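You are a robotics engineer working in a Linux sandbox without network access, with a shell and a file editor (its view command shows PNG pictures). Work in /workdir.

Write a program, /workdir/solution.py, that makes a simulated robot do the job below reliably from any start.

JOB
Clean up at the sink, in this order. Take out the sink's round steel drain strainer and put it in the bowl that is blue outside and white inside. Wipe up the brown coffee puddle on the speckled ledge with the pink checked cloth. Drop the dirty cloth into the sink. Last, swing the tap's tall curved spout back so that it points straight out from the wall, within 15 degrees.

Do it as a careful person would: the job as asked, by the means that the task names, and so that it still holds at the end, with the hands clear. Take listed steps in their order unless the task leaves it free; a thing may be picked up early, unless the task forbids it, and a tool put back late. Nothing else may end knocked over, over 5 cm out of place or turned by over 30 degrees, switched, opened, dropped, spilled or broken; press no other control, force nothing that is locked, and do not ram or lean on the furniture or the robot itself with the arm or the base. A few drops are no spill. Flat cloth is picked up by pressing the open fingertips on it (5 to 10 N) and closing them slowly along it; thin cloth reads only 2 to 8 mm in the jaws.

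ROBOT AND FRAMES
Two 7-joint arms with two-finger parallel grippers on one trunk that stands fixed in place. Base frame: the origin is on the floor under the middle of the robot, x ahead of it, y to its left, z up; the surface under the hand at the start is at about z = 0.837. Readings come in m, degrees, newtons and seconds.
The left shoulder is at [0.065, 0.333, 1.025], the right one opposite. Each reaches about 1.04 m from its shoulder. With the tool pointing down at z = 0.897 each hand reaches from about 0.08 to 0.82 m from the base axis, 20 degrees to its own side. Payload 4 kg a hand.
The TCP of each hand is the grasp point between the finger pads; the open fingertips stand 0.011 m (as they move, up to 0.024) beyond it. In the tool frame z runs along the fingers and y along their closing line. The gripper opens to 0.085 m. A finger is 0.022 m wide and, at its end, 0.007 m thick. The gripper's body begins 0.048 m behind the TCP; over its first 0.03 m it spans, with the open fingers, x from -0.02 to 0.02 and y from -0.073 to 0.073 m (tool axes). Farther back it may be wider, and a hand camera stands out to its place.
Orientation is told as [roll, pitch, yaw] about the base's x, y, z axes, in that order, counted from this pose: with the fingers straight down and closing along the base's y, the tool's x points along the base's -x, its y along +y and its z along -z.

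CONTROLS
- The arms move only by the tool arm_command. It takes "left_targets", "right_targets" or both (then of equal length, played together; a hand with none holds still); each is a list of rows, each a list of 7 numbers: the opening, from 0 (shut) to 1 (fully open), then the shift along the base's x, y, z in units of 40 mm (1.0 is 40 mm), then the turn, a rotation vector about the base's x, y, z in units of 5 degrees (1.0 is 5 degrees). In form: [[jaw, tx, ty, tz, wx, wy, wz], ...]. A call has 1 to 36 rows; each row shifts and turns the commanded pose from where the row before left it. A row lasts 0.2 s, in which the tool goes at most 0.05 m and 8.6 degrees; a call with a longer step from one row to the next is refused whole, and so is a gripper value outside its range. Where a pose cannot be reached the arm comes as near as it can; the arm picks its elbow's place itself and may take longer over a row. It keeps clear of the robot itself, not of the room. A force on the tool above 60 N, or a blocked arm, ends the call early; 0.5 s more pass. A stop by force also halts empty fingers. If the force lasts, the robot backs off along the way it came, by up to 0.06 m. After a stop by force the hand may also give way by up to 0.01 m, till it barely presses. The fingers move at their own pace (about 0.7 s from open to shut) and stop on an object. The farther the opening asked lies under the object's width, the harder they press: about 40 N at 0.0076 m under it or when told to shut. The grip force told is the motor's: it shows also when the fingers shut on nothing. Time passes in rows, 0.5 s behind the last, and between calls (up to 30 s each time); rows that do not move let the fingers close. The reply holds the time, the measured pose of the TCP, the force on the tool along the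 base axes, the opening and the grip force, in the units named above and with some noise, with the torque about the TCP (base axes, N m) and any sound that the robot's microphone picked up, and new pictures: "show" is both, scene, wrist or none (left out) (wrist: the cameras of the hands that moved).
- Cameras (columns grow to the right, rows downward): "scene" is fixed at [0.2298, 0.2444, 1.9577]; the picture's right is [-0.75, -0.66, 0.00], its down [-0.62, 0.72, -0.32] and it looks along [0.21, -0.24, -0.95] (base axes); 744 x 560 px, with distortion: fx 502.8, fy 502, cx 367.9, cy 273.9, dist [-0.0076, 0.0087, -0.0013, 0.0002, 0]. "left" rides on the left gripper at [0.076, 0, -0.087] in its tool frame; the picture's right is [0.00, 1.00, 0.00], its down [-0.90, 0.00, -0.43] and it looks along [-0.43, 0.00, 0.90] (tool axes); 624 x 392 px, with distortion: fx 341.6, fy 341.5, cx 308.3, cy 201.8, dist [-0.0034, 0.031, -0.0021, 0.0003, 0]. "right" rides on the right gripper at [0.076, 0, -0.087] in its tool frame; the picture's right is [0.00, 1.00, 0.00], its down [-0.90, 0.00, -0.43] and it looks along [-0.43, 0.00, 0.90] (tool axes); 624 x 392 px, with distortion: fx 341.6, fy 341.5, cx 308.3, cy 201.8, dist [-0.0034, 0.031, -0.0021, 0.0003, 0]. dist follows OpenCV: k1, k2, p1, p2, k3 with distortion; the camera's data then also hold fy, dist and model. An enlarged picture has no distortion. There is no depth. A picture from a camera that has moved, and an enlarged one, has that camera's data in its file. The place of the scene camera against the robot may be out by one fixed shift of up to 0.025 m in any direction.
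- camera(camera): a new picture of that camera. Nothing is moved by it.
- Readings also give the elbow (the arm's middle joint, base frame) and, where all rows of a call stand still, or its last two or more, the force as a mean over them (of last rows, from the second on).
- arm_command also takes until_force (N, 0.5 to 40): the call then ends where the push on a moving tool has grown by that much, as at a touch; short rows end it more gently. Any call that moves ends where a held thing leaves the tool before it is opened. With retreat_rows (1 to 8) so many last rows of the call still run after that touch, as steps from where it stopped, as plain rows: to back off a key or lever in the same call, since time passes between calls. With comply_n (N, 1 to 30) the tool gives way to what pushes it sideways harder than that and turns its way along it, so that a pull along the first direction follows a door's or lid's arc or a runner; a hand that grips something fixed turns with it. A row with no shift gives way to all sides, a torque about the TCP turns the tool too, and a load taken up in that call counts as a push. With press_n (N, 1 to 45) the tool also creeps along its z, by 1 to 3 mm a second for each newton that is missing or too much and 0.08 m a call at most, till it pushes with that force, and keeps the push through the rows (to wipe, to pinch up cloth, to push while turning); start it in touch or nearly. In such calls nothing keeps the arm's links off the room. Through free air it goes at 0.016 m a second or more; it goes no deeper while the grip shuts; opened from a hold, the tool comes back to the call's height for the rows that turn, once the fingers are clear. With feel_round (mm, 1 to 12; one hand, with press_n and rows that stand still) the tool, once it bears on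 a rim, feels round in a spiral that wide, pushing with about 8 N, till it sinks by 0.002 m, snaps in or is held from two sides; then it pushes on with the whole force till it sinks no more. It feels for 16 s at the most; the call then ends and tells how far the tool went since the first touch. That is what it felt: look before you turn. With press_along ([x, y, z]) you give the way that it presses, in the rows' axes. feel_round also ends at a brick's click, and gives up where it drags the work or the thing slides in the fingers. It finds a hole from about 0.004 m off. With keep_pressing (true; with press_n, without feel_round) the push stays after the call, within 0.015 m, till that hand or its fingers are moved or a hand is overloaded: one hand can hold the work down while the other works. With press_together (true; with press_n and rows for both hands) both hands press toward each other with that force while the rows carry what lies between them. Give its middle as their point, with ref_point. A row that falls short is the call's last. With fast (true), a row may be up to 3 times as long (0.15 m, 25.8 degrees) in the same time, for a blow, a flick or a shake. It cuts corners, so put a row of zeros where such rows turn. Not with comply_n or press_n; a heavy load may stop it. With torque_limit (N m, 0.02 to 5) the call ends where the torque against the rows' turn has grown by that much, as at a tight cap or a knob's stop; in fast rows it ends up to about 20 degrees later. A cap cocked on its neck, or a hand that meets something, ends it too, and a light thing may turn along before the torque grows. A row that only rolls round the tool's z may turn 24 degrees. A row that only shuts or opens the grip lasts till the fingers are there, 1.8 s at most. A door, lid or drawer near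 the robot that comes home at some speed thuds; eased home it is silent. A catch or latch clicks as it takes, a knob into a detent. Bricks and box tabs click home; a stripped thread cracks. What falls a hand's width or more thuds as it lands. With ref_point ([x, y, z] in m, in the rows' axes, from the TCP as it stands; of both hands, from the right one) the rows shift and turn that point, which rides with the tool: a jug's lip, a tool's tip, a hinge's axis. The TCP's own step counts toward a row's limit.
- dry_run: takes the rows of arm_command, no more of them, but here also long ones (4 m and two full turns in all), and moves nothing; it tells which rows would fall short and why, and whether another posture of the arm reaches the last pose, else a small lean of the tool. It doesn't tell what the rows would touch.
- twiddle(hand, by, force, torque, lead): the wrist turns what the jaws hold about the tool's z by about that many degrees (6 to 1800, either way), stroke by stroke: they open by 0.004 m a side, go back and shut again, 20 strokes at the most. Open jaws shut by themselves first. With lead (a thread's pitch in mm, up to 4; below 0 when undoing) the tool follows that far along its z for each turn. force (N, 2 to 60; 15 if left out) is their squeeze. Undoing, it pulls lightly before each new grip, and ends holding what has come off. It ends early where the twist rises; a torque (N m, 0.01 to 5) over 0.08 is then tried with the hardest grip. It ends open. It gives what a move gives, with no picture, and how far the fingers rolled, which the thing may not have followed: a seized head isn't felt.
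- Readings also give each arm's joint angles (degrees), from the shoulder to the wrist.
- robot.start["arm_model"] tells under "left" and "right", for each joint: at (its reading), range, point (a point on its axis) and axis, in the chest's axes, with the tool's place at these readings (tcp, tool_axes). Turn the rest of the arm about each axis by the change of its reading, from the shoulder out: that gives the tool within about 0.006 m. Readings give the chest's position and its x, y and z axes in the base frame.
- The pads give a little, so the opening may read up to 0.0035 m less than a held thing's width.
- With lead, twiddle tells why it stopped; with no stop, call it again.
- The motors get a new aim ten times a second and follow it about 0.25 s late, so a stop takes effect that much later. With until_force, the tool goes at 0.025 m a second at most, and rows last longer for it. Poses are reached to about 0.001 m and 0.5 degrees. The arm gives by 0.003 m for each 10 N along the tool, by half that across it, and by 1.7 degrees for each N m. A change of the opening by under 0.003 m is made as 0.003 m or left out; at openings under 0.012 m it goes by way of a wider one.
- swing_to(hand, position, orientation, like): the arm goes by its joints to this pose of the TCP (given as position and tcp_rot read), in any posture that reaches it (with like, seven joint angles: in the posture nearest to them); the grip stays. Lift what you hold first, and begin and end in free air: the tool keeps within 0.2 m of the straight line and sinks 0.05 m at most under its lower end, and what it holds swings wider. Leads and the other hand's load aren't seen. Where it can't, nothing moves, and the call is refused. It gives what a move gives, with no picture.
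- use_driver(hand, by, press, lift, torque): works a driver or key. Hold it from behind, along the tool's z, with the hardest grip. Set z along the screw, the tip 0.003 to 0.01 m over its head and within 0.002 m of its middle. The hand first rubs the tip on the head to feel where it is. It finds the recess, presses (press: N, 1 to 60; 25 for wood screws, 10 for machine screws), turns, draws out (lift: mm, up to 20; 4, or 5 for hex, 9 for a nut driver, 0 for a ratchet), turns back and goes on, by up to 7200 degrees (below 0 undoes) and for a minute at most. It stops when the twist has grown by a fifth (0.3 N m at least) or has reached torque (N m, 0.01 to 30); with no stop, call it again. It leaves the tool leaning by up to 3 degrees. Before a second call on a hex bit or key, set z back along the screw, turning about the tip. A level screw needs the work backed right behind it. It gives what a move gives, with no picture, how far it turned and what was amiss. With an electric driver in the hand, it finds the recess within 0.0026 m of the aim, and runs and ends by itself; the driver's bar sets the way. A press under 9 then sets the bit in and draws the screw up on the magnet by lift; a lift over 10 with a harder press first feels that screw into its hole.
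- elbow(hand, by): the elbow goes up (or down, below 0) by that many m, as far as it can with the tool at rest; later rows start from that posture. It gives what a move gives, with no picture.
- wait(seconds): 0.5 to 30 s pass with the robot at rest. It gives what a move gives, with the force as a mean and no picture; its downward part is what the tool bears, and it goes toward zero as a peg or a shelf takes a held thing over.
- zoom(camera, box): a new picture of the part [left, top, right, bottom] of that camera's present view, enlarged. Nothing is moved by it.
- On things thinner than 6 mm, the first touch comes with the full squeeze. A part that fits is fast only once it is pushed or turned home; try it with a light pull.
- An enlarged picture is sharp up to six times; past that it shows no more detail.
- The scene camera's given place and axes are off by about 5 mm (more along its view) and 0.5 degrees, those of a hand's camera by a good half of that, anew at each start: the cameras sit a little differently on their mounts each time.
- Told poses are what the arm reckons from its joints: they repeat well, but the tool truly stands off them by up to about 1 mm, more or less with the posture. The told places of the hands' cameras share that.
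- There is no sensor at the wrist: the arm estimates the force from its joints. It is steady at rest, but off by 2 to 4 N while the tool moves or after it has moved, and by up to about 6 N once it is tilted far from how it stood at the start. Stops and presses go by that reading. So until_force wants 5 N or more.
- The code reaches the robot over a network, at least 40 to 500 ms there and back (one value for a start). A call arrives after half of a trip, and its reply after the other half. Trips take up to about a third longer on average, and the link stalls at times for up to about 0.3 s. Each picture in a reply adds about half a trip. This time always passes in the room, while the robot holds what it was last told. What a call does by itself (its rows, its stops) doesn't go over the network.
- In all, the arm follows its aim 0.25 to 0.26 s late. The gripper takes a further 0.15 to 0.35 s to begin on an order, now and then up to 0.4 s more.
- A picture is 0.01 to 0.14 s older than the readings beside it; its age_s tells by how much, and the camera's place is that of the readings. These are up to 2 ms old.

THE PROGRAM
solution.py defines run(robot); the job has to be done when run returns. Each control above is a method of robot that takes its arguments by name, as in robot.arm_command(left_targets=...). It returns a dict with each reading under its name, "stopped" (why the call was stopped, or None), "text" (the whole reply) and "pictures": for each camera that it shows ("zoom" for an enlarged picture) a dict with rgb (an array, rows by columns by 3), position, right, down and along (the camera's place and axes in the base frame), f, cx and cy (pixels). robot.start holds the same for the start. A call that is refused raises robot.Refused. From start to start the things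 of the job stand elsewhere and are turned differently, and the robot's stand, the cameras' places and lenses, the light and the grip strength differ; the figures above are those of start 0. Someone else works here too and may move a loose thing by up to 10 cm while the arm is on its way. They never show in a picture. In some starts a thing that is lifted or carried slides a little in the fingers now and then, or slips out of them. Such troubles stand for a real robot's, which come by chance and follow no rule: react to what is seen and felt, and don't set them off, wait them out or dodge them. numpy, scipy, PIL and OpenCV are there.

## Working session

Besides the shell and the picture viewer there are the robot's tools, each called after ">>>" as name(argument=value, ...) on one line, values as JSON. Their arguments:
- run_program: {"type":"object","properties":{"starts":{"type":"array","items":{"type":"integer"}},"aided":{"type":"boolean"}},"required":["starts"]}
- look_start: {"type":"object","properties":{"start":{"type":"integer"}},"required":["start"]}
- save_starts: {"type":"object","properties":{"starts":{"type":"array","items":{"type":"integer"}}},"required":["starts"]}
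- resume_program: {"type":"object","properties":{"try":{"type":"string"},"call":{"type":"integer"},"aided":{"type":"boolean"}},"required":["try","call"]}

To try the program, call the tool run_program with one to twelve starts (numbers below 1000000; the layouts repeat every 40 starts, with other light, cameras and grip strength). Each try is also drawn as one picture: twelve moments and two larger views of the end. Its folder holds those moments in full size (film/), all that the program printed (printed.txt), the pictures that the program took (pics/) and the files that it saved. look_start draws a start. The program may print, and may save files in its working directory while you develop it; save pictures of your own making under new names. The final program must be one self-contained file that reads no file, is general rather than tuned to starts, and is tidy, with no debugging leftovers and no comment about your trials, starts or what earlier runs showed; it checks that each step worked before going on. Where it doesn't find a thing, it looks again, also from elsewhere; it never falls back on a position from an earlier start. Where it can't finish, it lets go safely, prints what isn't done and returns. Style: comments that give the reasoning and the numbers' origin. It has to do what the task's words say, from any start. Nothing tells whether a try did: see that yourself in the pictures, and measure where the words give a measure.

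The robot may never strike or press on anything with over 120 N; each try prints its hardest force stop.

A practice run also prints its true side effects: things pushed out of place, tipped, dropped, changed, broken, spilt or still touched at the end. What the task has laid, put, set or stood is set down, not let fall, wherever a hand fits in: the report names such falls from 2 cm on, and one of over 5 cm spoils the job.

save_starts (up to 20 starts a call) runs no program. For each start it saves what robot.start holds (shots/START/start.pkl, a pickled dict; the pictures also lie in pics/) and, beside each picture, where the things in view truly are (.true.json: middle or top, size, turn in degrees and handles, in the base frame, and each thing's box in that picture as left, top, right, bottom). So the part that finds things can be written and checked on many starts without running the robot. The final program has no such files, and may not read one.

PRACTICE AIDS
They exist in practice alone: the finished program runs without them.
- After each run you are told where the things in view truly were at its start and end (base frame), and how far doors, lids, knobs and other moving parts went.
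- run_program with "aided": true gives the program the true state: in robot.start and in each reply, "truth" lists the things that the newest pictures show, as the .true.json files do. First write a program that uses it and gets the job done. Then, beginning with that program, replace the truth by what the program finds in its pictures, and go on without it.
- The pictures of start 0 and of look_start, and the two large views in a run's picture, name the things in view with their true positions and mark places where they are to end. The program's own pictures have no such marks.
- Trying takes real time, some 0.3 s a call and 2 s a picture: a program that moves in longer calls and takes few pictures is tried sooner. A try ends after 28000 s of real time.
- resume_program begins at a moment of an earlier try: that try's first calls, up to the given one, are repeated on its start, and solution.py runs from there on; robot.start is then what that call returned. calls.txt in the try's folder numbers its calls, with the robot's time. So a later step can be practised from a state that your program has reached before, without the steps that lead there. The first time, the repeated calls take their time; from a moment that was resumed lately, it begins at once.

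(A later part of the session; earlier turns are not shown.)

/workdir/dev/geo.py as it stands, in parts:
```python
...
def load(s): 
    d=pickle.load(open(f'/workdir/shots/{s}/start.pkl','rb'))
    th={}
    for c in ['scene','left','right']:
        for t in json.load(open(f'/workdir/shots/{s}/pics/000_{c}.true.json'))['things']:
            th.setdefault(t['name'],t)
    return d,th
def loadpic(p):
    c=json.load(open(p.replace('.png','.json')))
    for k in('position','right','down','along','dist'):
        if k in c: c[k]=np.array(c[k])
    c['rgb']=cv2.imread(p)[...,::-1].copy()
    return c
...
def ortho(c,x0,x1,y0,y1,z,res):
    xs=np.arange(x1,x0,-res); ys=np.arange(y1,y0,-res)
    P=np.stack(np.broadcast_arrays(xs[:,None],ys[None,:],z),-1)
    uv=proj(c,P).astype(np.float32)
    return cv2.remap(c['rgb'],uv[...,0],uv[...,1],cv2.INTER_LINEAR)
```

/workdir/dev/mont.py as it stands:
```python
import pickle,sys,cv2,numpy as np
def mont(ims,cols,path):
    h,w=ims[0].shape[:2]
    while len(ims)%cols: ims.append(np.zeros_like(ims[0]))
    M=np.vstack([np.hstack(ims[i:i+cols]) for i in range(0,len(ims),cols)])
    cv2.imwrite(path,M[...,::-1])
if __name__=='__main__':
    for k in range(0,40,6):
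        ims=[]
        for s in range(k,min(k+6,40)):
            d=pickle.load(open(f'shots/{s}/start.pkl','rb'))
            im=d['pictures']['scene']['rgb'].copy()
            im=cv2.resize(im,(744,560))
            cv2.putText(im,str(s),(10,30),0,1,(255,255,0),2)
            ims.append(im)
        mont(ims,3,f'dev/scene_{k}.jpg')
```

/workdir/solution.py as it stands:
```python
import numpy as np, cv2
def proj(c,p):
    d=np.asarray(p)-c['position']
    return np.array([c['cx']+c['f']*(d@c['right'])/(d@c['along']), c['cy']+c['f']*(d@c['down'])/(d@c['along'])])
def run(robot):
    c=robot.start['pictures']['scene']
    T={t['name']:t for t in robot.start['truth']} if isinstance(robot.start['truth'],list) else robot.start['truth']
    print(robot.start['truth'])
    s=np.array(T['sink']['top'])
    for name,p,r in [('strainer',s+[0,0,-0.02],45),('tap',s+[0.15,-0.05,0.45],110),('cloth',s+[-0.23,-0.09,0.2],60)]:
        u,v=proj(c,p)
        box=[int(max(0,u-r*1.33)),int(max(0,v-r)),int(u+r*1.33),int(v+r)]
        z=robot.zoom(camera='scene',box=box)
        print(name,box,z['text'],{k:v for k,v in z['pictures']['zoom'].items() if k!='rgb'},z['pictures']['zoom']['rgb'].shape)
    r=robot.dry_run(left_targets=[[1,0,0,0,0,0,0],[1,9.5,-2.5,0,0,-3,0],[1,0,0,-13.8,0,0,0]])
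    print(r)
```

View /workdir/dev/a.jpg

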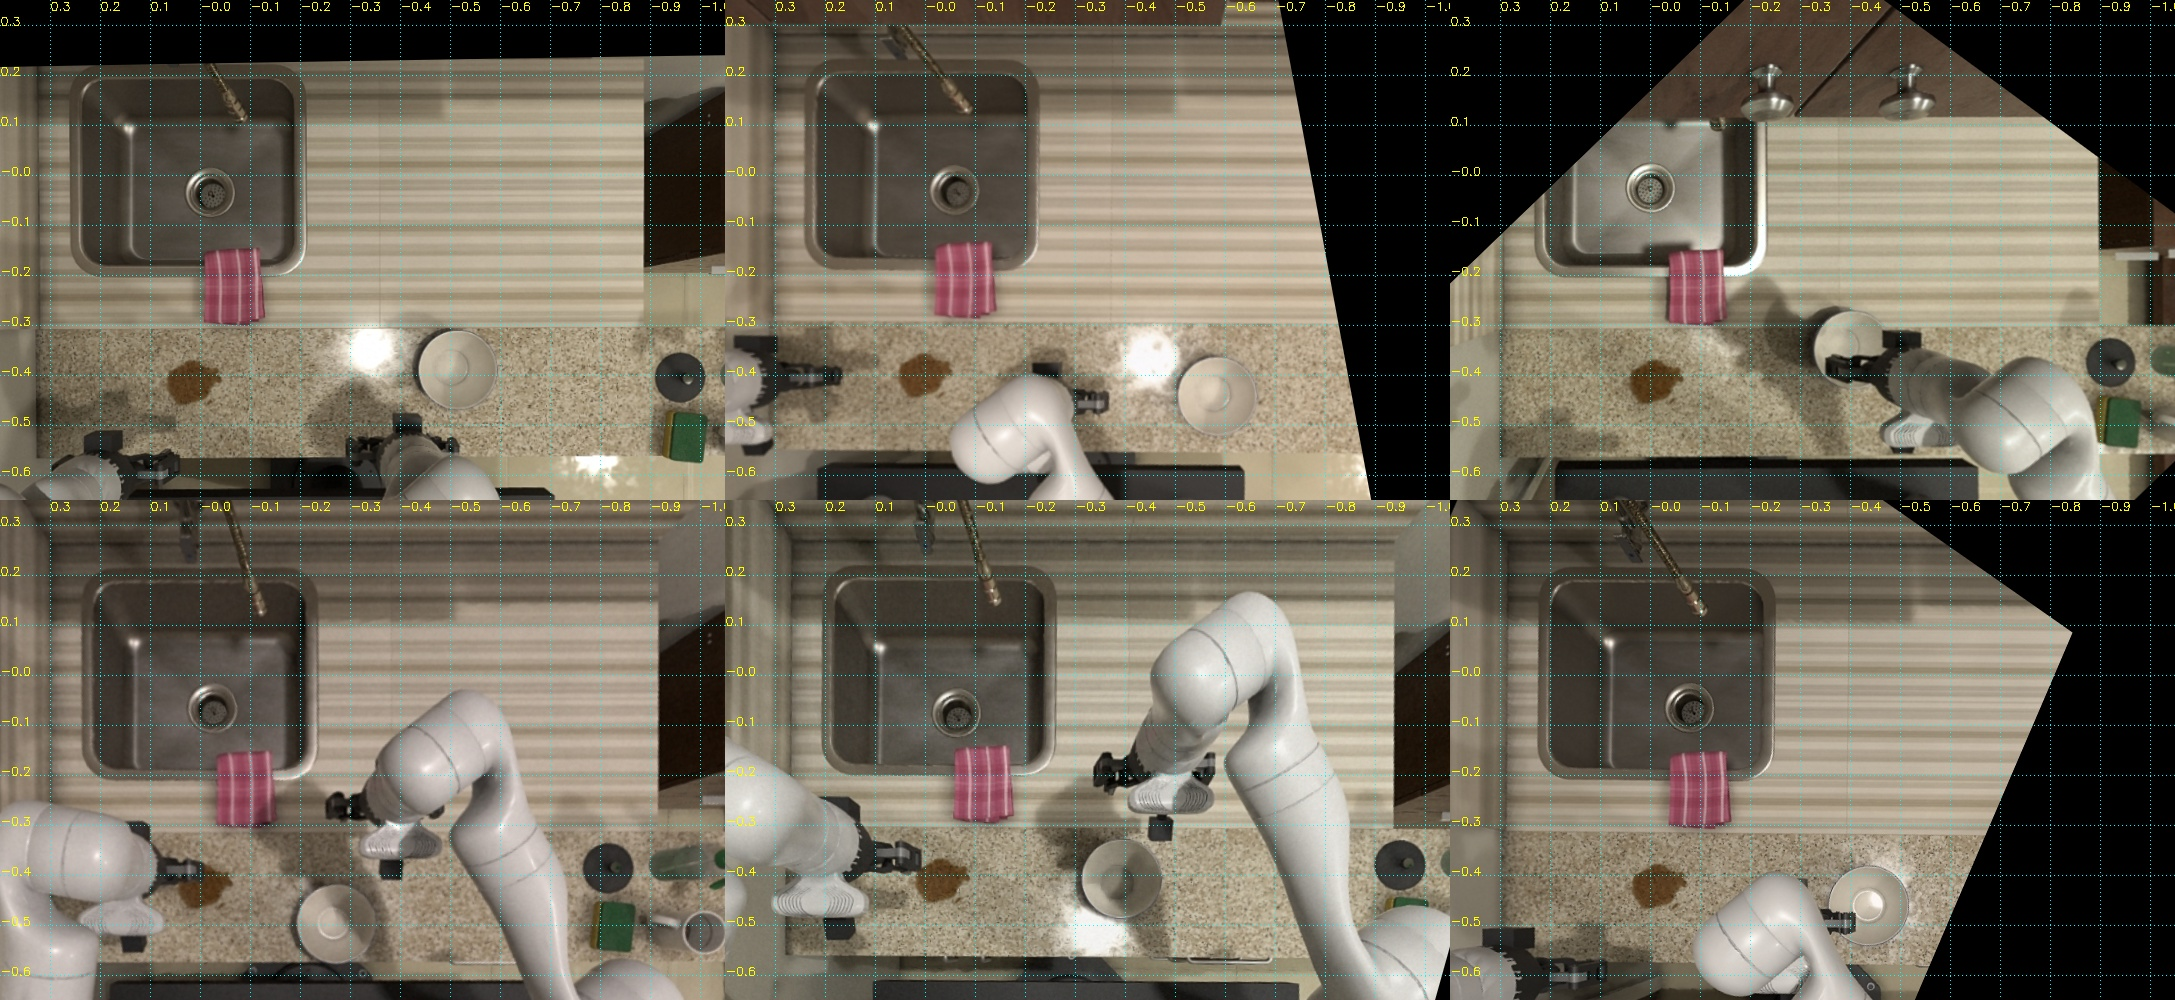

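```bash
cd /workdir; cat > dev/t2.py <<'E'
import sys; sys.path.insert(0,'dev')
from geo import *
for s in range(40):
    d,th=load(s); S=th['sink']['top']
    print(s,S[:2],'L',d['left_joint angles'],d['left_elbow'],'R',np.round(d['right_joint angles']).astype(int).tolist(), d['pictures']['scene']['f'],d['pictures']['left']['f'],d['pictures']['scene']['rgb'].shape[:2],d['pictures']['left']['rgb'].shape[:2])
E
python3 dev/t2.py
```

```text
0 [0.789, 0.254] L [60.7, 14.9, 89.7, 76.0, -15.4, 103.3, -154.6] [0.126, 0.236, 1.43] R [36, 26, 0, 50, 0, 104, 144] 502.8 341.6 (560, 744) (392, 624)
1 [0.789, 0.304] L [113.1, -28.8, 77.9, 79.6, 29.2, 104.8, 151.3] [0.1469, 0.5069, 1.396] R [42, 14, 1, 67, 0, 99, 139] 529.7 341.6 (560, 744) (392, 624)
2 [0.839, 0.304] L [109.7, -24.7, 65.3, 82.0, 23.5, 107.4, 140.7] [0.1262, 0.4871, 1.409] R [38, 13, -3, 69, 1, 98, 139] 574.5 341.6 (560, 744) (392, 624)
3 [0.789, 0.204] L [11.9, 6.6, -6.2, 76.6, 0.7, 96.9, 162.0] [0.1079, 0.3258, 1.4431] R [36, 9, -1, 74, 0, 97, 143] 506.1 341.6 (560, 744) (392, 624)
4 [0.789, 0.204] L [102.0, -11.3, 59.8, 71.6, 10.6, 113.7, 141.6] [0.0841, 0.403, 1.439] R [33, 8, -4, 70, 0, 102, 144] 747.6 341.6 (560, 744) (392, 624)
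5 [0.789, 0.204] L [-2.2, 4.5, -18.1, 79.2, 1.4, 96.6, 164.2] [0.0911, 0.3369, 1.4441] R [33, 7, -2, 76, 0, 97, 144] 454.9 341.6 (560, 744) (392, 624)
6 [0.789, 0.254] L [-53.4, 22.1, -97.8, 75.7, 22.8, 106.1, 141.7] [0.141, 0.4599, 1.417] R [36, 28, -3, 46, 1, 106, 142] 731.1 341.6 (560, 744) (392, 624)
7 [0.789, 0.204] L [44.2, -6.9, 17.8, 79.7, 2.1, 106.9, 154.2] [0.0289, 0.368, 1.4429] R [30, 25, -10, 51, 4, 104, 142] 528.7 341.6 (560, 744) (392, 624)
8 [0.839, 0.254] L [-58.3, 18.5, -95.8, 75.7, 19.1, 105.4, 147.4] [0.1169, 0.4449, 1.4259] R [38, 13, -1, 62, 0, 106, 141] 613.2 341.6 (560, 744) (392, 624)
9 [0.789, 0.254] L [67.9, -11.7, 34.4, 75.6, 7.2, 113.9, 148.9] [0.035, 0.4079, 1.4379] R [31, 26, -8, 50, 4, 104, 142] 538.0 341.6 (560, 744) (392, 624)
10 [0.789, 0.254] L [12.3, 1.7, 1.4, 76.8, 0.0, 101.5, 169.1] [0.0729, 0.3331, 1.4451] R [34, 27, -5, 48, 2, 105, 142] 392.5 341.6 (560, 744) (392, 624)
11 [0.839, 0.304] L [57.7, -4.5, 29.5, 73.1, 2.4, 110.8, 152.6] [0.0491, 0.3589, 1.4439] R [41, 14, 0, 63, 0, 103, 139] 646.0 341.6 (560, 744) (392, 624)
12 [0.789, 0.304] L [-71.9, 20.1, -109.0, 74.9, 20.3, 110.7, 149.2] [0.0899, 0.466, 1.422] R [33, 26, -5, 50, 2, 104, 143] 475.6 341.6 (560, 744) (392, 624)
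13 [0.789, 0.304] L [54.7, -6.0, 26.6, 76.0, 2.9, 109.4, 152.7] [0.0411, 0.3671, 1.444] R [36, 29, -4, 45, 2, 106, 141] 501.7 341.6 (560, 744) (392, 624)
14 [0.789, 0.204] L [8.9, 3.3, -5.0, 80.2, 0.2, 96.5, 166.2] [0.0839, 0.332, 1.4448] R [41, 18, -3, 51, 1, 110, 137] 656.8 341.6 (560, 744) (392, 624)
15 [0.789, 0.254] L [-63.0, 24.1, -109.2, 74.2, 24.6, 112.1, 142.0] [0.1231, 0.4841, 1.4112] R [41, 13, 1, 69, 0, 98, 140] 462.8 341.6 (560, 744) (392, 624)
16 [0.789, 0.254] L [57.3, 14.5, 79.6, 77.5, -14.5, 99.4, -160.4] [0.1291, 0.2419, 1.431] R [35, 9, -2, 73, 0, 97, 143] 524.2 341.6 (560, 744) (392, 624)
17 [0.839, 0.254] L [45.3, -3.2, 18.6, 73.0, 1.1, 109.9, 153.7] [0.0489, 0.3491, 1.4449] R [36, 12, -4, 70, 1, 98, 140] 560.8 341.6 (560, 744) (392, 624)
18 [0.789, 0.204] L [10.0, 0.2, 1.3, 75.9, 0.0, 103.8, 171.3] [0.062, 0.335, 1.4461] R [49, 15, 11, 66, -3, 99, 141] 494.7 341.6 (560, 744) (392, 624)
19 [0.789, 0.254] L [-61.4, 24.2, -106.6, 78.6, 24.3, 107.1, 141.0] [0.1278, 0.483, 1.4109] R [38, 31, -3, 42, 2, 107, 140] 701.1 341.6 (560, 744) (392, 624)
20 [0.789, 0.254] L [2.7, 2.8, -10.2, 76.1, 0.5, 101.1, 167.2] [0.0801, 0.335, 1.4451] R [37, 12, -3, 70, 1, 98, 140] 678.5 341.6 (560, 744) (392, 624)
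21 [0.789, 0.254] L [39.6, -4.3, 13.3, 78.5, 1.0, 105.6, 153.9] [0.0402, 0.3539, 1.444] R [36, 26, 0, 49, 0, 104, 144] 564.3 341.6 (560, 744) (392, 624)
22 [0.789, 0.304] L [53.4, -7.8, 41.9, 88.9, 5.2, 96.9, 169.0] [0.0339, 0.377, 1.4419] R [41, 19, -3, 51, 1, 110, 137] 517.8 341.6 (560, 744) (392, 624)
23 [0.789, 0.254] L [28.8, -2.2, 1.9, 80.4, 0.0, 101.6, 153.0] [0.0488, 0.3422, 1.4449] R [38, 15, -4, 67, 1, 99, 138] 539.9 341.6 (560, 744) (392, 624)
24 [0.789, 0.254] L [36.9, -3.3, 10.8, 76.3, 0.6, 106.9, 154.1] [0.0449, 0.348, 1.4449] R [30, 26, -9, 51, 4, 104, 143] 392.2 341.6 (560, 744) (392, 624)
25 [0.789, 0.304] L [106.2, -26.3, 62.6, 88.0, 24.0, 103.5, 139.8] [0.1189, 0.502, 1.405] R [38, 14, -4, 67, 1, 99, 138] 391.5 341.6 (560, 744) (392, 624)
26 [0.839, 0.304] L [0.6, 1.7, 11.3, 81.9, -0.3, 96.4, -169.4] [0.074, 0.3349, 1.4453] R [36, 32, -7, 41, 4, 108, 139] 648.4 341.6 (560, 744) (392, 624)
27 [0.789, 0.254] L [-63.1, 21.8, -103.9, 79.4, 22.1, 105.2, 144.1] [0.116, 0.47, 1.4179] R [36, 10, -2, 73, 0, 98, 142] 742.5 341.6 (560, 744) (392, 624)
28 [0.789, 0.204] L [-0.8, 2.1, -13.2, 81.5, 0.5, 96.4, 167.6] [0.074, 0.3359, 1.445] R [40, 12, 1, 70, 0, 98, 141] 435.5 341.6 (560, 744) (392, 624)
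29 [0.789, 0.304] L [108.8, -28.4, 61.9, 88.0, 25.7, 104.7, 137.0] [0.1311, 0.512, 1.3981] R [37, 30, -2, 44, 1, 106, 141] 669.9 341.6 (560, 744) (392, 624)
30 [0.839, 0.304] L [36.6, -4.9, 11.5, 75.5, 1.1, 109.3, 155.2] [0.0349, 0.3548, 1.444] R [32, 26, -6, 51, 3, 104, 143] 482.9 341.6 (560, 744) (392, 624)
31 [0.789, 0.304] L [50.8, -7.7, 23.5, 75.6, 3.2, 111.3, 153.6] [0.031, 0.3748, 1.4421] R [34, 27, -5, 48, 2, 105, 142] 705.0 341.6 (560, 744) (392, 624)
32 [0.789, 0.304] L [86.7, -14.0, 62.4, 83.2, 12.7, 103.1, 157.8] [0.0629, 0.426, 1.4349] R [36, 28, -3, 46, 1, 106, 142] 515.3 341.6 (560, 744) (392, 624)
33 [0.789, 0.254] L [90.8, -12.8, 66.4, 76.4, 12.2, 108.2, 158.8] [0.0711, 0.4171, 1.4362] R [36, 27, -1, 48, 0, 105, 144] 740.1 341.6 (560, 744) (392, 624)
34 [0.789, 0.254] L [118.5, -25.7, 67.9, 75.5, 26.0, 112.5, 137.7] [0.153, 0.481, 1.4069] R [32, 26, -6, 50, 3, 104, 143] 442.6 341.6 (560, 744) (392, 624)
35 [0.789, 0.254] L [47.2, 14.8, 81.3, 77.8, -14.9, 99.5, -148.7] [0.145, 0.254, 1.4298] R [41, 14, 1, 68, 0, 98, 140] 480.9 341.6 (560, 744) (392, 624)
36 [0.839, 0.254] L [1.7, 1.7, -10.1, 81.9, 0.3, 96.4, 168.2] [0.072, 0.3351, 1.4448] R [39, 15, -4, 66, 1, 99, 138] 459.9 341.6 (560, 744) (392, 624)
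37 [0.789, 0.254] L [36.6, -4.3, 11.2, 75.2, 0.9, 109.0, 154.8] [0.039, 0.353, 1.444] R [45, 22, 2, 43, -1, 115, 137] 471.5 341.6 (560, 744) (392, 624)
38 [0.789, 0.254] L [40.4, -6.1, 32.1, 84.2, 3.3, 101.0, 172.0] [0.0329, 0.3618, 1.4439] R [42, 14, 1, 67, 0, 99, 139] 434.1 341.6 (560, 744) (392, 624)
39 [0.839, 0.254] L [-3.5, 3.8, -18.5, 79.9, 1.2, 96.5, 165.1] [0.0849, 0.3368, 1.4448] R [43, 15, 2, 61, -1, 104, 139] 532.3 341.6 (560, 744) (392, 624)
```

```bash
cd /workdir; cat > dev/lib0.py <<'E'
import numpy as np, cv2
from scipy.spatial.transform import Rotation as Rot
from scipy.optimize import least_squares
R0=np.diag([-1.,1,-1])
def rz(a): return Rot.from_euler('z',a,degrees=True).as_matrix()
def ry(a): return Rot.from_euler('y',a,degrees=True).as_matrix()
def rx(a): return Rot.from_euler('x',a,degrees=True).as_matrix()
def tool(az=0,tilt=0,spin=0): return rz(az)@ry(-tilt)@rz(spin+180)@R0
def rpy(R): return Rot.from_matrix(R@R0.T).as_euler('xyz',degrees=True)
def fromrpy(a): return Rot.from_euler('xyz',a,degrees=True).as_matrix()@R0
class Kin:
    def __init__(s,start,hand):
        m=start['arm_model'][hand]; s.c=np.array(start['chest position'])
        s.at=np.array(m['at']); s.pt=np.array(m['point'])+s.c; s.ax=np.array(m['axis']); s.ax/=np.linalg.norm(s.ax,axis=1)[:,None]
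        s.tcp=np.array(m['tcp'])+s.c; s.R=fromrpy(start[hand+'_tcp_rot']); s.rng=np.array(m['range'])
    def fk(s,q):
        R=np.eye(3);t=np.zeros(3);P=[]
        Rs=Rot.from_rotvec(s.ax*np.radians(np.asarray(q)-s.at)[:,None]).as_matrix()
        for i in range(7):
            P.append(R@s.pt[i]+t)
            t=t+R@(s.pt[i]-Rs[i]@s.pt[i]); R=R@Rs[i]
        return R@s.tcp+t,R@s.R,np.array(P)
    def ik(s,p,R,q0,q3=0):
        def f(q):
            a,B,_=s.fk(q); return np.r_[(a-p)*100,Rot.from_matrix(B@R.T).as_rotvec()*30,(q[2]-q3)*.01]
        r=least_squares(f,np.clip(q0,s.rng[:,0]+1,s.rng[:,1]-1),bounds=(s.rng[:,0],s.rng[:,1]))
        return r.x,np.linalg.norm(r.fun[:6])/100
class Bot:
    def __init__(s,robot):
        s.r=robot; s.last=robot.start; s.grip={h:min(1,robot.start[h+'_finger_gap']/.085) for h in('left','right')}
    def pose(s,h='left'): return np.array(s.last[h+'_position']),fromrpy(s.last[h+'_tcp_rot'])
    def log(s,tag,h='left'):
        d=s.last; print(tag,'t',d['clock'],d[h+'_position'],d[h+'_tcp_rot'],'q',d[h+'_joint angles'],'el',d[h+'_elbow'],'F',d[h+'_force'],'gap',d[h+'_finger_gap'],d[h+'_gripper_force'],d['stopped'] or '')
    def go(s,p=None,R=None,h='left',step=.04,deg=7,grip=None,still=0,tag='go',**kw):
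        p0,Ra=s.pose(h)
        dp=np.zeros(3) if p is None else np.array(p)-p0
        w=np.zeros(3) if R is None else Rot.from_matrix(R@Ra.T).as_rotvec(degrees=True)
        if grip is not None: s.grip[h]=grip
        n=int(max(1,np.ceil(np.linalg.norm(dp)/step),np.ceil(np.linalg.norm(w)/deg)))
        rows=[[s.grip[h],*(dp/n/.04),*(w/n/5)]]*n+[[s.grip[h],0,0,0,0,0,0]]*still
        for i in range(0,len(rows),36):
            k=dict(kw)
            if i+36<len(rows): k.pop('show',None)
            s.last=s.r.arm_command(**{h+'_targets':[[float(x) for x in r] for r in rows[i:i+36]]},**k)
            if s.last['stopped']: break
        s.log(tag,h); return s.last
    def swing(s,p,R,like,h='left'):
        s.last=s.r.swing_to(hand=h,position=[float(x) for x in p],orientation=[float(x) for x in rpy(R)],like=[float(x) for x in like]); s.log('swing',h)
E
cat > dev/t3.py <<'E'
import sys; sys.path.insert(0,'dev')
from geo import *
from lib0 import *
np.set_printoptions(precision=3,suppress=True,linewidth=160)
d,th=load(12); K=Kin(d,'left')
for name,p,t in [('home',(.42,.22,1.15),0),('str',(.793,.3,.625),10),('str',(.843,.3,.625),15),('str',(.843,.25,.625),15),('str',(.843,.25,.625),18),('str',(.843,.25,.625),22),('strup',(.843,.25,.9),22),('strup',(.76,.25,.95),22),('pud',(.37,.3,.85),0),('pud',(.30,.3,.85),0),('bowl',(.407,-.344,.86),18),('bowl',(.287,.048,.86),18),('bowl',(.287,.048,1.0),18),('cloth',(.56,.2,.85),0),('tap',(.9,.15,1.03),60),('tap',(.9,.15,1.03),80)]:
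    az=np.degrees(np.arctan2(p[1]-.33,p[0]-.06))
    q,e=K.ik(np.array(p),tool(az,t),[-az,40,0,60,0,70,0])
    print(name,p,t,q.round(0),round(e,4),K.fk(q)[2][[3,5]].ravel())
# joint-space path from each start to home
for s in range(40):
    d,th=load(s); K=Kin(d,'left'); wall=th['sink']['top'][1]+.3
    p=np.array([.40,.20,1.18]); az=np.degrees(np.arctan2(p[1]-.33,p[0]-.06))
    q,e=K.ik(p,tool(0,0),[-az,10,0,70,0,90,0])
    T=[K.fk(K.at+(q-K.at)*u) for u in np.linspace(0,1,21)]
    tc=np.array([t[0] for t in T]); el=np.array([t[2][3] for t in T]); wr=np.array([t[2][5] for t in T])
    print(s,'wall',round(wall,2),'tcp',tc.min(0),tc.max(0),'elbow y',el[:,1].max().round(3),'wr',wr.max(0), d['right_position'])
E
python3 dev/t3.py | head -40
```

```text
home (0.42, 0.22, 1.15) 0 [17.  9. -0. 78.  0. 93.  0.] 0.0 [0.121 0.317 1.441 0.42  0.22  1.46 ]
str (0.793, 0.3, 0.625) 10 [ 2. 80.  0. 42.  0. 48.  0.] 0.0 [0.474 0.319 1.098 0.739 0.302 0.93 ]
str (0.843, 0.3, 0.625) 15 [ 2. 85.  0. 30. -0. 50.  0.] 0.0 [0.479 0.32  1.058 0.763 0.303 0.924]
str (0.843, 0.25, 0.625) 15 [ 6. 86.  0. 28. -0. 51.  0.] 0.0 [0.478 0.294 1.052 0.763 0.258 0.924]
str (0.843, 0.25, 0.625) 18 [ 6. 83.  0. 36. -0. 43.  0.] 0.0 [0.476 0.294 1.074 0.748 0.26  0.919]
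str (0.843, 0.25, 0.625) 22 [ 6. 81.  0. 45. -0. 33.  0.] 0.0 [0.473 0.294 1.094 0.728 0.262 0.912]
strup (0.843, 0.25, 0.9) 22 [ 6. 59.  0. 41. -0. 58.  0.] 0.0 [0.42  0.299 1.24  0.728 0.262 1.187]
strup (0.76, 0.25, 0.95) 22 [ 6. 43.  0. 64. -0. 51.  0.] 0.0 [0.347 0.303 1.331 0.645 0.263 1.237]
pud (0.37, 0.3, 0.85) 0 [  5.  19.  -0. 127.   0.  33.   0.] 0.0 [0.198 0.323 1.422 0.37  0.3   1.16 ]
pud (0.3, 0.3, 0.85) 0 [  7.  13.  -0. 139.   0.  29.   0.] 0.0 [0.151 0.325 1.435 0.3   0.3   1.16 ]
bowl (0.407, -0.344, 0.86) 18 [63. 59.  0. 47. -0. 56.  0.] 0.0 [ 0.23   0.012  1.242  0.363 -0.259  1.154]
bowl (0.287, 0.048, 0.86) 18 [ 51.  16.  -0. 135.  -0.  11.   1.] 0.0 [0.136 0.245 1.43  0.227 0.123 1.154]
bowl (0.287, 0.048, 1.0) 18 [ 51.  -1.  -0. 120.  -0.  43.   0.] 0.0 [0.058 0.341 1.445 0.227 0.123 1.294]
cloth (0.56, 0.2, 0.85) 0 [14. 39. -0. 88.  0. 53.  0.] 0.0 [0.32  0.269 1.35  0.56  0.2   1.16 ]
tap (0.9, 0.15, 1.03) 60 [12. 46.  0. 68. -1.  6.  1.] 0.0 [0.359 0.272 1.315 0.638 0.206 1.185]
tap (0.9, 0.15, 1.03) 80 [ 12.  50.  -0.  82.   0. -32.  -0.] 0.0 [0.376 0.269 1.295 0.602 0.214 1.084]
0 wall 0.55 tcp [0.4   0.2   1.165] [0.42  0.362 1.192] elbow y 0.316 wr [0.441 0.362 1.501] [0.458, -0.0438, 1.1711]
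1 wall 0.6 tcp [0.36  0.2   1.171] [0.411 0.357 1.252] elbow y 0.507 wr [0.41  0.357 1.555] [0.3714, -0.0582, 1.1711]
2 wall 0.6 tcp [0.333 0.2   1.18 ] [0.4   0.294 1.241] elbow y 0.488 wr [0.4   0.293 1.547] [0.3691, -0.07, 1.1715]
3 wall 0.5 tcp [0.4   0.2   1.171] [0.402 0.223 1.18 ] elbow y 0.325 wr [0.402 0.223 1.489] [0.3606, -0.1059, 1.1709]
4 wall 0.5 tcp [0.306 0.191 1.18 ] [0.4   0.22  1.258] elbow y 0.403 wr [0.4   0.22  1.567] [0.3583, -0.1143, 1.196]
5 wall 0.5 tcp [0.389 0.2   1.171] [0.4   0.246 1.18 ] elbow y 0.337 wr [0.4   0.246 1.49 ] [0.3567, -0.1179, 1.171]
6 wall 0.55 tcp [0.373 0.2   1.155] [0.4   0.268 1.197] elbow y 0.46 wr [0.422 0.269 1.507] [0.4592, -0.0272, 1.1714]
7 wall 0.5 tcp [0.296 0.2   1.18 ] [0.4   0.231 1.225] elbow y 0.368 wr [0.4   0.231 1.534] [0.4564, -0.0555, 1.1709]
8 wall 0.55 tcp [0.367 0.2   1.163] [0.4   0.276 1.202] elbow y 0.445 wr [0.417 0.277 1.511] [0.3668, -0.0821, 1.2118]
9 wall 0.55 tcp [0.278 0.2   1.18 ] [0.4   0.254 1.256] elbow y 0.408 wr [0.4   0.254 1.565] [0.4574, -0.048, 1.171]
10 wall 0.55 tcp [0.374 0.2   1.18 ] [0.4   0.268 1.199] elbow y 0.332 wr [0.4   0.268 1.508] [0.4582, -0.0372, 1.1708]
11 wall 0.6 tcp [0.307 0.199 1.18 ] [0.4   0.218 1.247] elbow y 0.359 wr [0.4   0.218 1.557] [0.371, -0.0598, 1.1913]
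12 wall 0.6 tcp [0.339 0.2   1.165] [0.4   0.311 1.226] elbow y 0.466 wr [0.419 0.311 1.535] [0.4573, -0.0473, 1.171]
13 wall 0.6 tcp [0.301 0.2   1.18 ] [0.4   0.225 1.239] elbow y 0.367 wr [0.4   0.226 1.548] [0.4595, -0.0212, 1.1713]
14 wall 0.5 tcp [0.386 0.2   1.171] [0.4   0.249 1.18 ] elbow y 0.332 wr [0.4  0.25 1.49] [0.3738, -0.0425, 1.2251]
15 wall 0.55 tcp [0.348 0.2   1.16 ] [0.4   0.3   1.223] elbow y 0.484 wr [0.424 0.301 1.533] [0.3698, -0.0689, 1.1707]
16 wall 0.55 tcp [0.4   0.2   1.158] [0.427 0.34  1.18 ] elbow y 0.316 wr [0.443 0.339 1.49 ] [0.3624, -0.1013, 1.1715]
17 wall 0.55 tcp [0.311 0.199 1.18 ] [0.4   0.212 1.243] elbow y 0.349 wr [0.4   0.212 1.553] [0.3678, -0.077, 1.1716]
18 wall 0.5 tcp [0.363 0.2   1.18 ] [0.4   0.282 1.212] elbow y 0.335 wr [0.4   0.283 1.521] [0.3725, -0.0508, 1.1714]
19 wall 0.55 tcp [0.357 0.2   1.148] [0.4   0.289 1.197] elbow y 0.483 wr [0.426 0.289 1.506] [0.4593, -0.0073, 1.1712]
20 wall 0.55 tcp [0.379 0.2   1.18 ] [0.4   0.259 1.196] elbow y 0.334 wr [0.4   0.26  1.506] [0.3681, -0.0758, 1.1706]
21 wall 0.55 tcp [0.309 0.2   1.18 ] [0.4   0.214 1.22 ] elbow y 0.354 wr [0.4   0.215 1.53 ] [0.4582, -0.0415, 1.1709]
22 wall 0.6 tcp [0.339 0.2   1.171] [0.4   0.31  1.184] elbow y 0.377 wr [0.4   0.31  1.493] [0.374, -0.0394, 1.2237]
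23 wall 0.55 tcp [0.321 0.196 1.18 ] [0.4 0.2 1.2] elbow y 0.342 wr [0.4   0.2   1.509] [0.3718, -0.0563, 1.17]
```

```bash
cd /workdir; cat dev/lib0.py > solution.py; cat >> solution.py <<'E'
def run(robot):
    b=Bot(robot); T={t['name']:t for t in robot.start['truth']}
    S=np.array(T['sink strainer']['centre'])
    K=Kin(robot.start,'left'); KR=Kin(robot.start,'right')
    p=np.array([.42,-.42,1.2]); q,_=KR.ik(p,tool(0,0),[0,10,0,70,0,90,0]); print(q)
    b.swing(p,tool(0,0),q,'right')
    p=np.array([.42,.22,1.15]); q,_=K.ik(p,tool(0,0),[10,10,0,70,0,90,0])
    b.swing(p,tool(0,0),q)
    b.go(show='both')
    az=np.degrees(np.arctan2(S[1]-.33,S[0]-.06))
    b.go([S[0]-.2,S[1]-.05,1.08],tool(0,55),show='wrist')
    b.go([S[0]-.1,S[1],.95],tool(0,25),show='wrist')
    b.go([S[0]-.02,S[1],.80],tool(0,16),show='wrist')
    b.go([S[0]-.015,S[1],.70],tool(0,16),show='both',grip=.4)
    robot.zoom(camera='left',box=[208,130,416,261])
    b.go([S[0]-.0,S[1],.665],tool(0,16),show='wrist',until_force=8)
E
```

```text
(no output)
```

>>> run_program(starts=[17], aided=true)

```text
start 17: the program ran to its end; ended at 29 s after 9 calls; force stops 0; side effects: none; picture: runs/005_start17/film.png
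truly, at the start (base frame, m): sink strainer middle [0.843, 0.251, 0.62], turned -78.0 degrees; cereal bowl middle [0.387, -0.17, 0.871], turned 156.0 degrees; checked cloth middle [0.612, 0.163, 0.847], its own corners [[0.541, 0.113, 0.848], [0.537, 0.195, 0.842], [0.537, 0.197, 0.855], [0.534, 0.13, 0.852]], 19% lying open; sink top [0.839, 0.254, 0.643], turned -90.0 degrees; tap spout middle [1.049, 0.253, 1.075], turned to 45.0 degrees (shut 0.0, open 60.0)
truly, at the end (base frame, m): sink strainer middle [0.843, 0.251, 0.62], turned -78.0 degrees; cereal bowl middle [0.387, -0.17, 0.871], turned 156.0 degrees; checked cloth middle [0.612, 0.163, 0.847], its own corners [[0.541, 0.113, 0.848], [0.537, 0.195, 0.842], [0.537, 0.197, 0.855], [0.534, 0.13, 0.852]], 19% lying open; sink top [0.839, 0.254, 0.643], turned -90.0 degrees; tap spout middle [1.049, 0.253, 1.075], turned to 45.0 degrees (shut 0.0, open 60.0); tap lever middle [1.009, 0.256, 0.96], turned to 0.0 degrees (shut 0.0, open 90.0); cleaner spray head middle [0.442, -0.744, 0.953], turned -20.0 degrees; tap nozzle middle [0.928, 0.151, 1.048], turned to -0.0 degrees (shut 0.0, open 28.0); sponge middle [0.34, -0.641, 0.853]; sink plug middle [0.455, -0.641, 0.851], turned -90.0 degrees; cleaner spray bottle middle [0.46, -0.751, 0.921], turned -20.0 degrees
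truly, parts that move: tap spout turns from 0 (shut) to 60 (open) degrees: 45 at the start, 45 to 45 on the way, 45 at the end; tap nozzle turns from 0 (shut) to 28 (open) degrees: -0 at the start, -0 to -0 on the way, -0 at the end; tap hose turns from 0 (shut) to 22 (open) degrees: -0 at the start, -0 to -0 on the way, -0 at the end; tap lever turns from 0 (shut) to 90 (open) degrees: 0 at the start, 0 to 0 on the way, 0 at the end
[-1.43121255e+01  8.80780809e+00  2.32952958e-10  6.85192431e+01
 -4.90686156e-02  1.02670930e+02  1.42808780e+01]
swing t 7.1 [0.4196, -0.4203, 1.2001] [-0.1, 0.1, 179.9] q [-12.5, 8.7, 2.4, 68.7, -0.5, 102.6, 14.7] el [0.1209, -0.3489, 1.4409] F [-1.0, 0.5, -1.3] gap 0.0852 0.0 
swing t 16.5 [0.4202, 0.2195, 1.1501] [-0.1, 0.0, 180.0] q [19.4, 8.6, 3.0, 78.0, -0.3, 93.5, -16.4] el [0.1209, 0.3138, 1.4411] F [0.6, 0.0, 0.5] gap 0.0852 0.0 
go t 17.4 [0.4201, 0.2195, 1.1503] [-0.1, 0.0, 179.9] q [19.4, 8.5, 3.0, 78.0, -0.3, 93.5, -16.4] el [0.1209, 0.3138, 1.4411] F [0.7, -0.2, 0.5] gap 0.0852 0.0 
go t 20.4 [0.6429, 0.2022, 1.0791] [0.4, 55.0, -179.6] q [53.1, 14.5, 39.6, 112.6, 63.3, 6.9, -79.2] el [0.1309, 0.2461, 1.4309] F [1.5, 2.0, -1.5] gap 0.0852 0.0 
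go t 22.6 [0.7432, 0.251, 0.9515] [0.1, 24.7, 179.6] q [0.0, 40.6, -14.9, 72.0, 18.9, 45.0, -19.6] el [0.332, 0.336, 1.345] F [0.3, 0.1, 0.3] gap 0.0852 0.1 
go t 24.3 [0.8233, 0.2506, 0.8] [-0.2, 16.1, 180.0] q [2.6, 66.7, -13.5, 42.3, 17.3, 56.4, -14.0] el [0.446, 0.3179, 1.1929] F [1.0, -0.2, 1.0] gap 0.0852 0.0 
go t 25.8 [0.8281, 0.2506, 0.6997] [-0.1, 16.4, -180.0] q [2.9, 75.0, -12.0, 42.2, 17.6, 47.8, -14.6] el [0.4658, 0.315, 1.1351] F [1.5, -1.8, -0.2] gap 0.0336 0.2 
go t 28.5 [0.8425, 0.2514, 0.6652] [0.2, 15.8, -179.9] q [3.3, 81.6, -12.4, 32.8, 16.8, 50.9, -12.4] el [0.4761, 0.3119, 1.0871] F [0.3, -0.7, -0.5] gap 0.0336 0.1
```

```bash
cd /workdir; ls runs/005_start17/pics | grep png; cat > dev/m.py <<'E'
import sys,cv2,numpy as np
# usage: m.py cols width files...
cols=int(sys.argv[1]); W=int(sys.argv[2]); fs=sys.argv[3:]
ims=[]
for f in fs:
    im=cv2.imread(f); h,w=im.shape[:2]; im=cv2.resize(im,(W,int(h*W/w)),interpolation=cv2.INTER_AREA if W<w else cv2.INTER_CUBIC)
    cv2.putText(im,'/'.join(f.split('/')[-3:]).replace('/pics','').replace('.png',''),(4,14),0,.45,(0,255,255),1); ims.append(im)
rows=[]
for i in range(0,len(ims),cols):
    r=ims[i:i+cols]; H=max(x.shape[0] for x in r)
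    r=[np.pad(x,((0,H-x.shape[0]),(0,0),(0,0))) for x in r]+[np.zeros((H,W,3),np.uint8)]*(cols-len(r))
    rows.append(np.hstack(r))
cv2.imwrite('/workdir/dev/a.jpg',np.vstack(rows),[1,90])
E
python3 dev/m.py 3 624 $(ls runs/005_start17/pics/*.png | grep -v 000_)
```

```text
000_left.png
000_right.png
000_scene.png
005_left.png
005_scene.png
006_left.png
007_left.png
009_left.png
010_left.png
010_scene.png
011_zoom.png
012_left.png
```

View /workdir/dev/a.jpg

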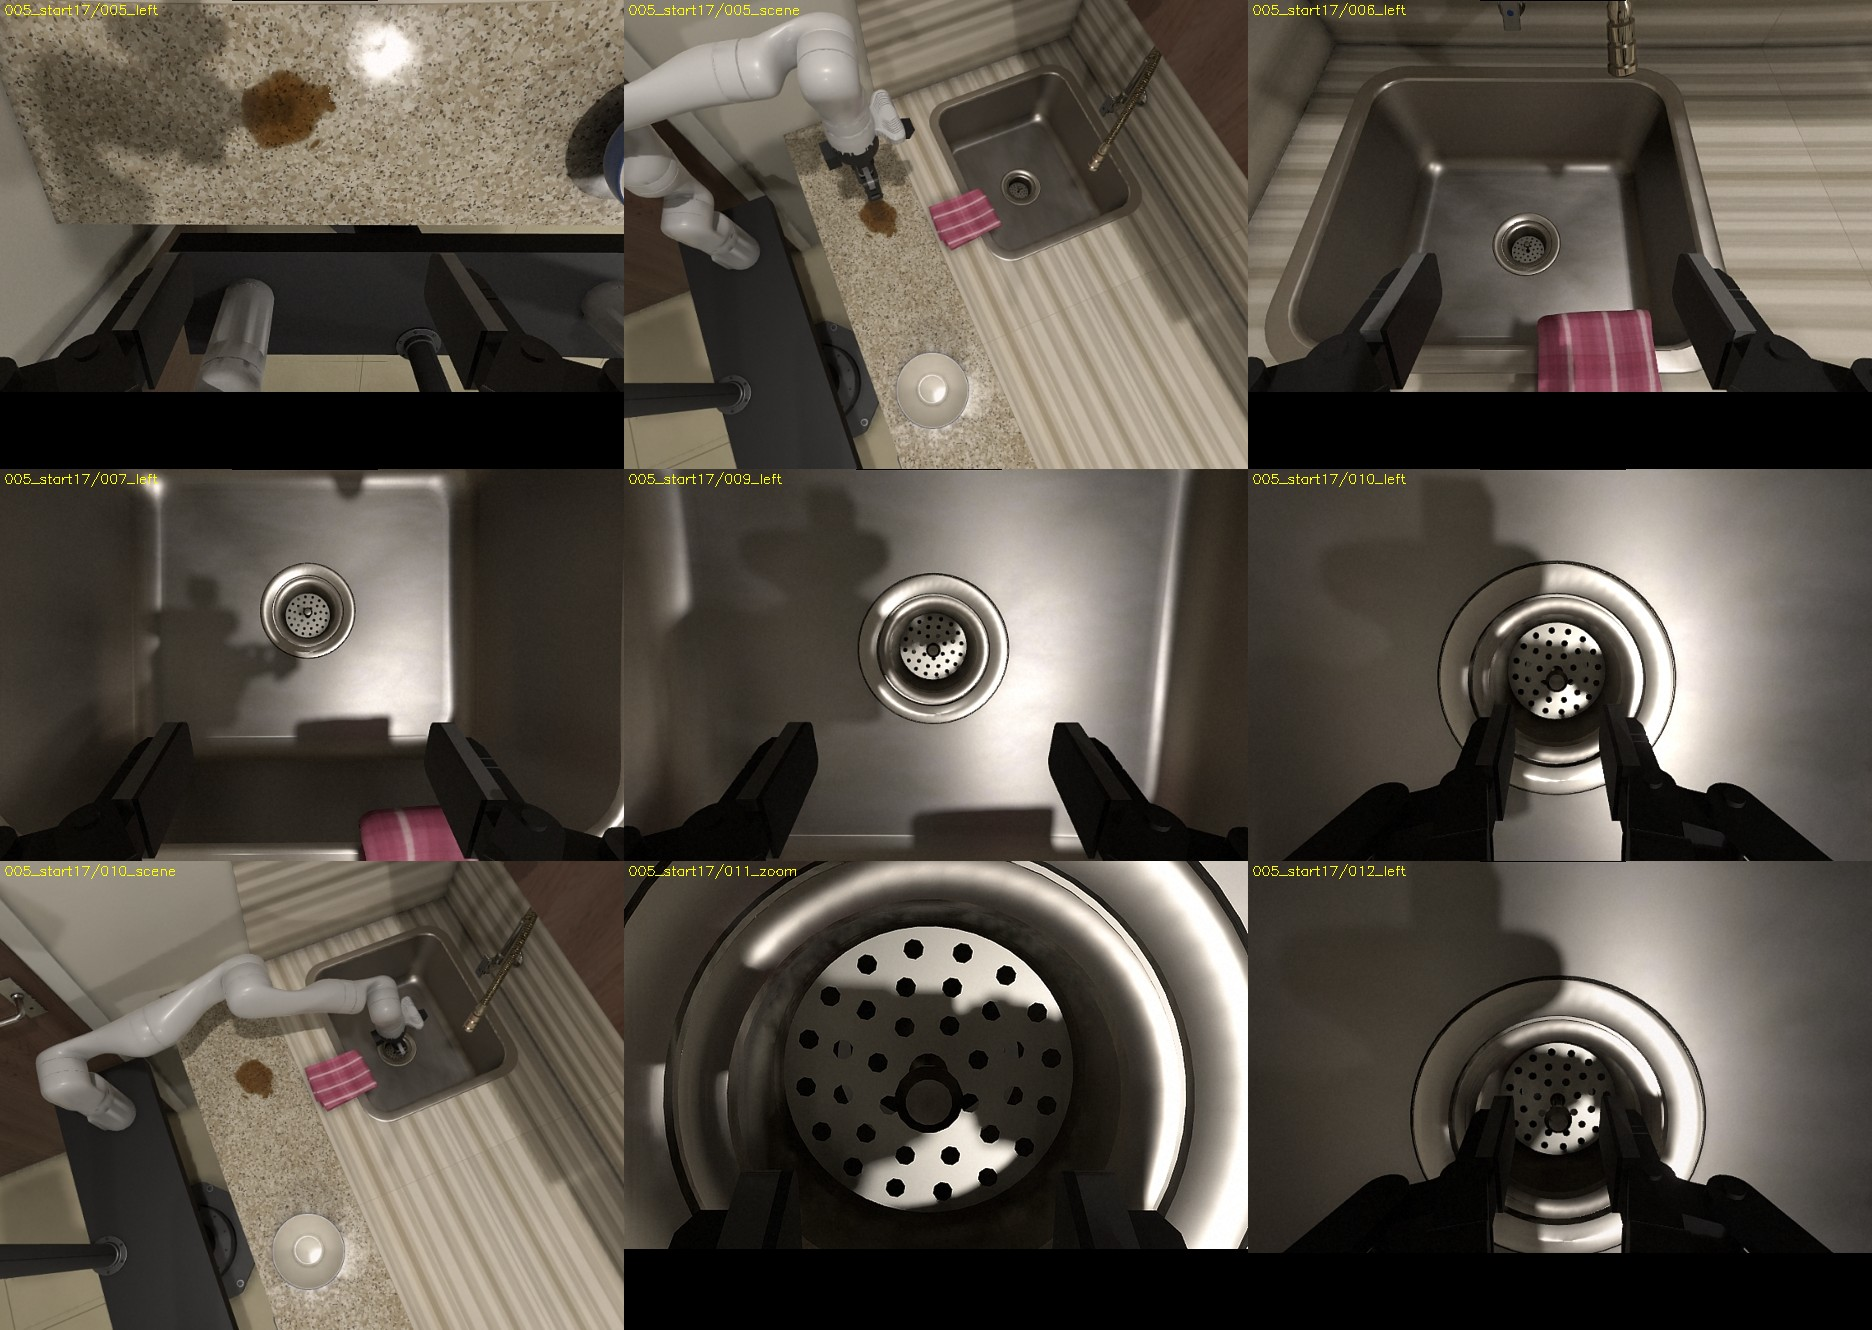

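View /workdir/runs/005_start17/film.png

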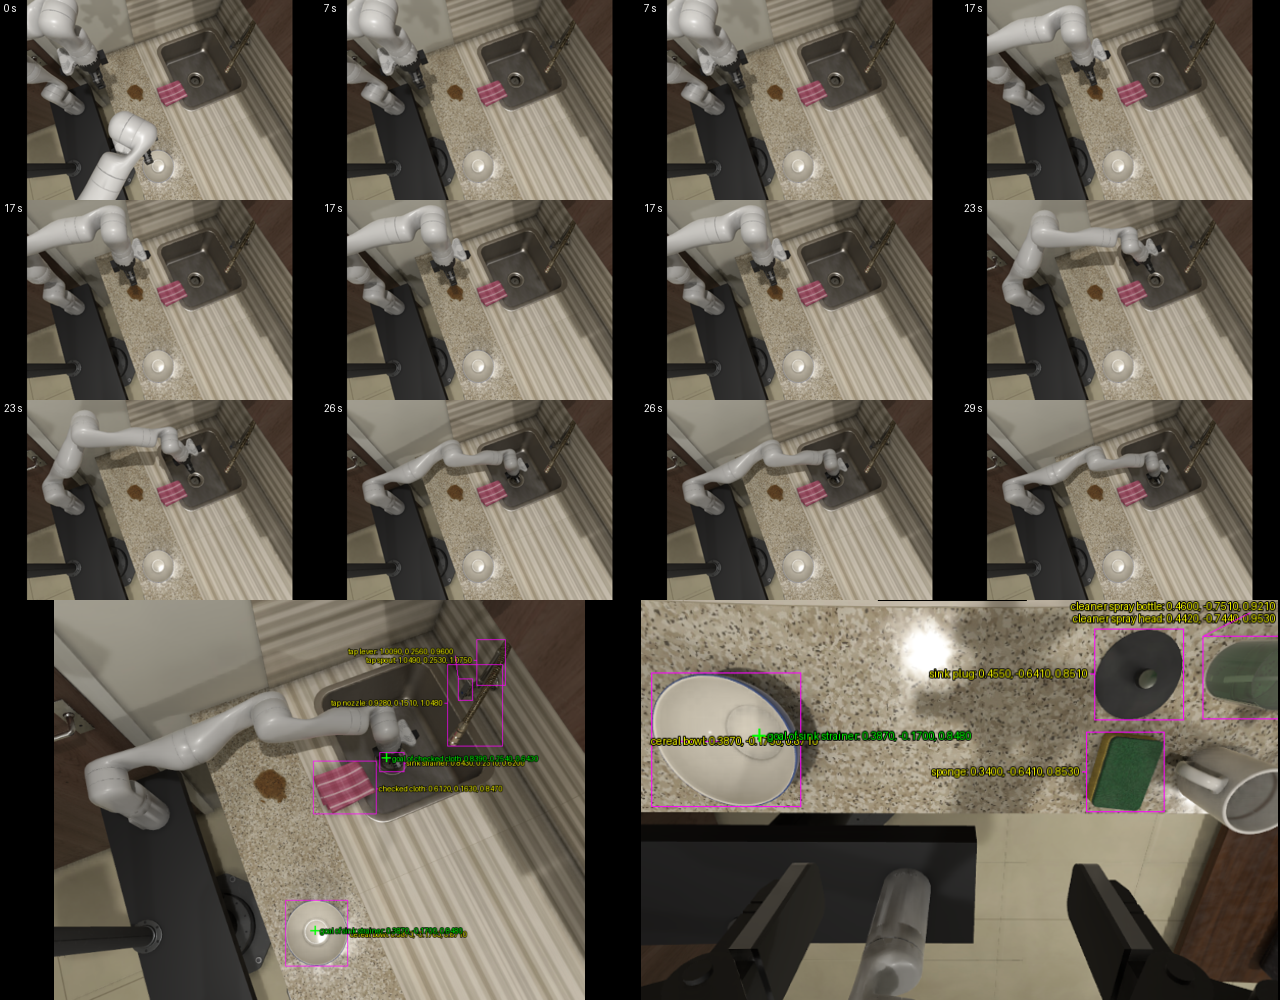

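```bash
cd /workdir; cat > dev/t4.py <<'E'
import sys; sys.path.insert(0,'dev')
from geo import *
from mont import mont
np.set_printoptions(precision=4,suppress=True,linewidth=160)
P={k:loadpic(f'runs/005_start17/pics/{k:03d}_left.png') for k in (6,7,9,10,12)}
Z=loadpic('runs/004_start12/pics/001_zoom.png')
ims=[]
for k,c in P.items():
    print(k,c['position'],c['along'])
    im=ortho(c,.843-.07,.843+.07,.251-.07,.251+.07,.638,.00025)[:560,:560]; im=(255*(im/255.)**.6).astype(np.uint8)
    for r in (.032,.043,.057): cv2.ellipse(im,(280,280),(int(r/.00025),)*2,0,0,40,(0,255,0),1)
    cv2.drawMarker(im,(280,280),(255,0,0)); ims.append(im)
im=ortho(Z,.793-.07,.793+.07,.301-.09,.301+.05,.638,.00025)[:560,:560]; ims.append(im)
mont(ims,3,'dev/a.jpg')
E
python3 dev/t4.py
```

```text
6 [0.6153 0.202  1.1906] [ 0.4937 -0.0022 -0.8696]
7 [0.776  0.2504 1.0613] [-0.0122 -0.0005 -0.9999]
9 [0.8721 0.2496 0.9038] [-0.1615  0.0045 -0.9868]
10 [0.8766 0.2497 0.8037] [-0.1575  0.0022 -0.9875]
12 [0.8922 0.2512 0.7683] [-0.1674 -0.0024 -0.9859]
```

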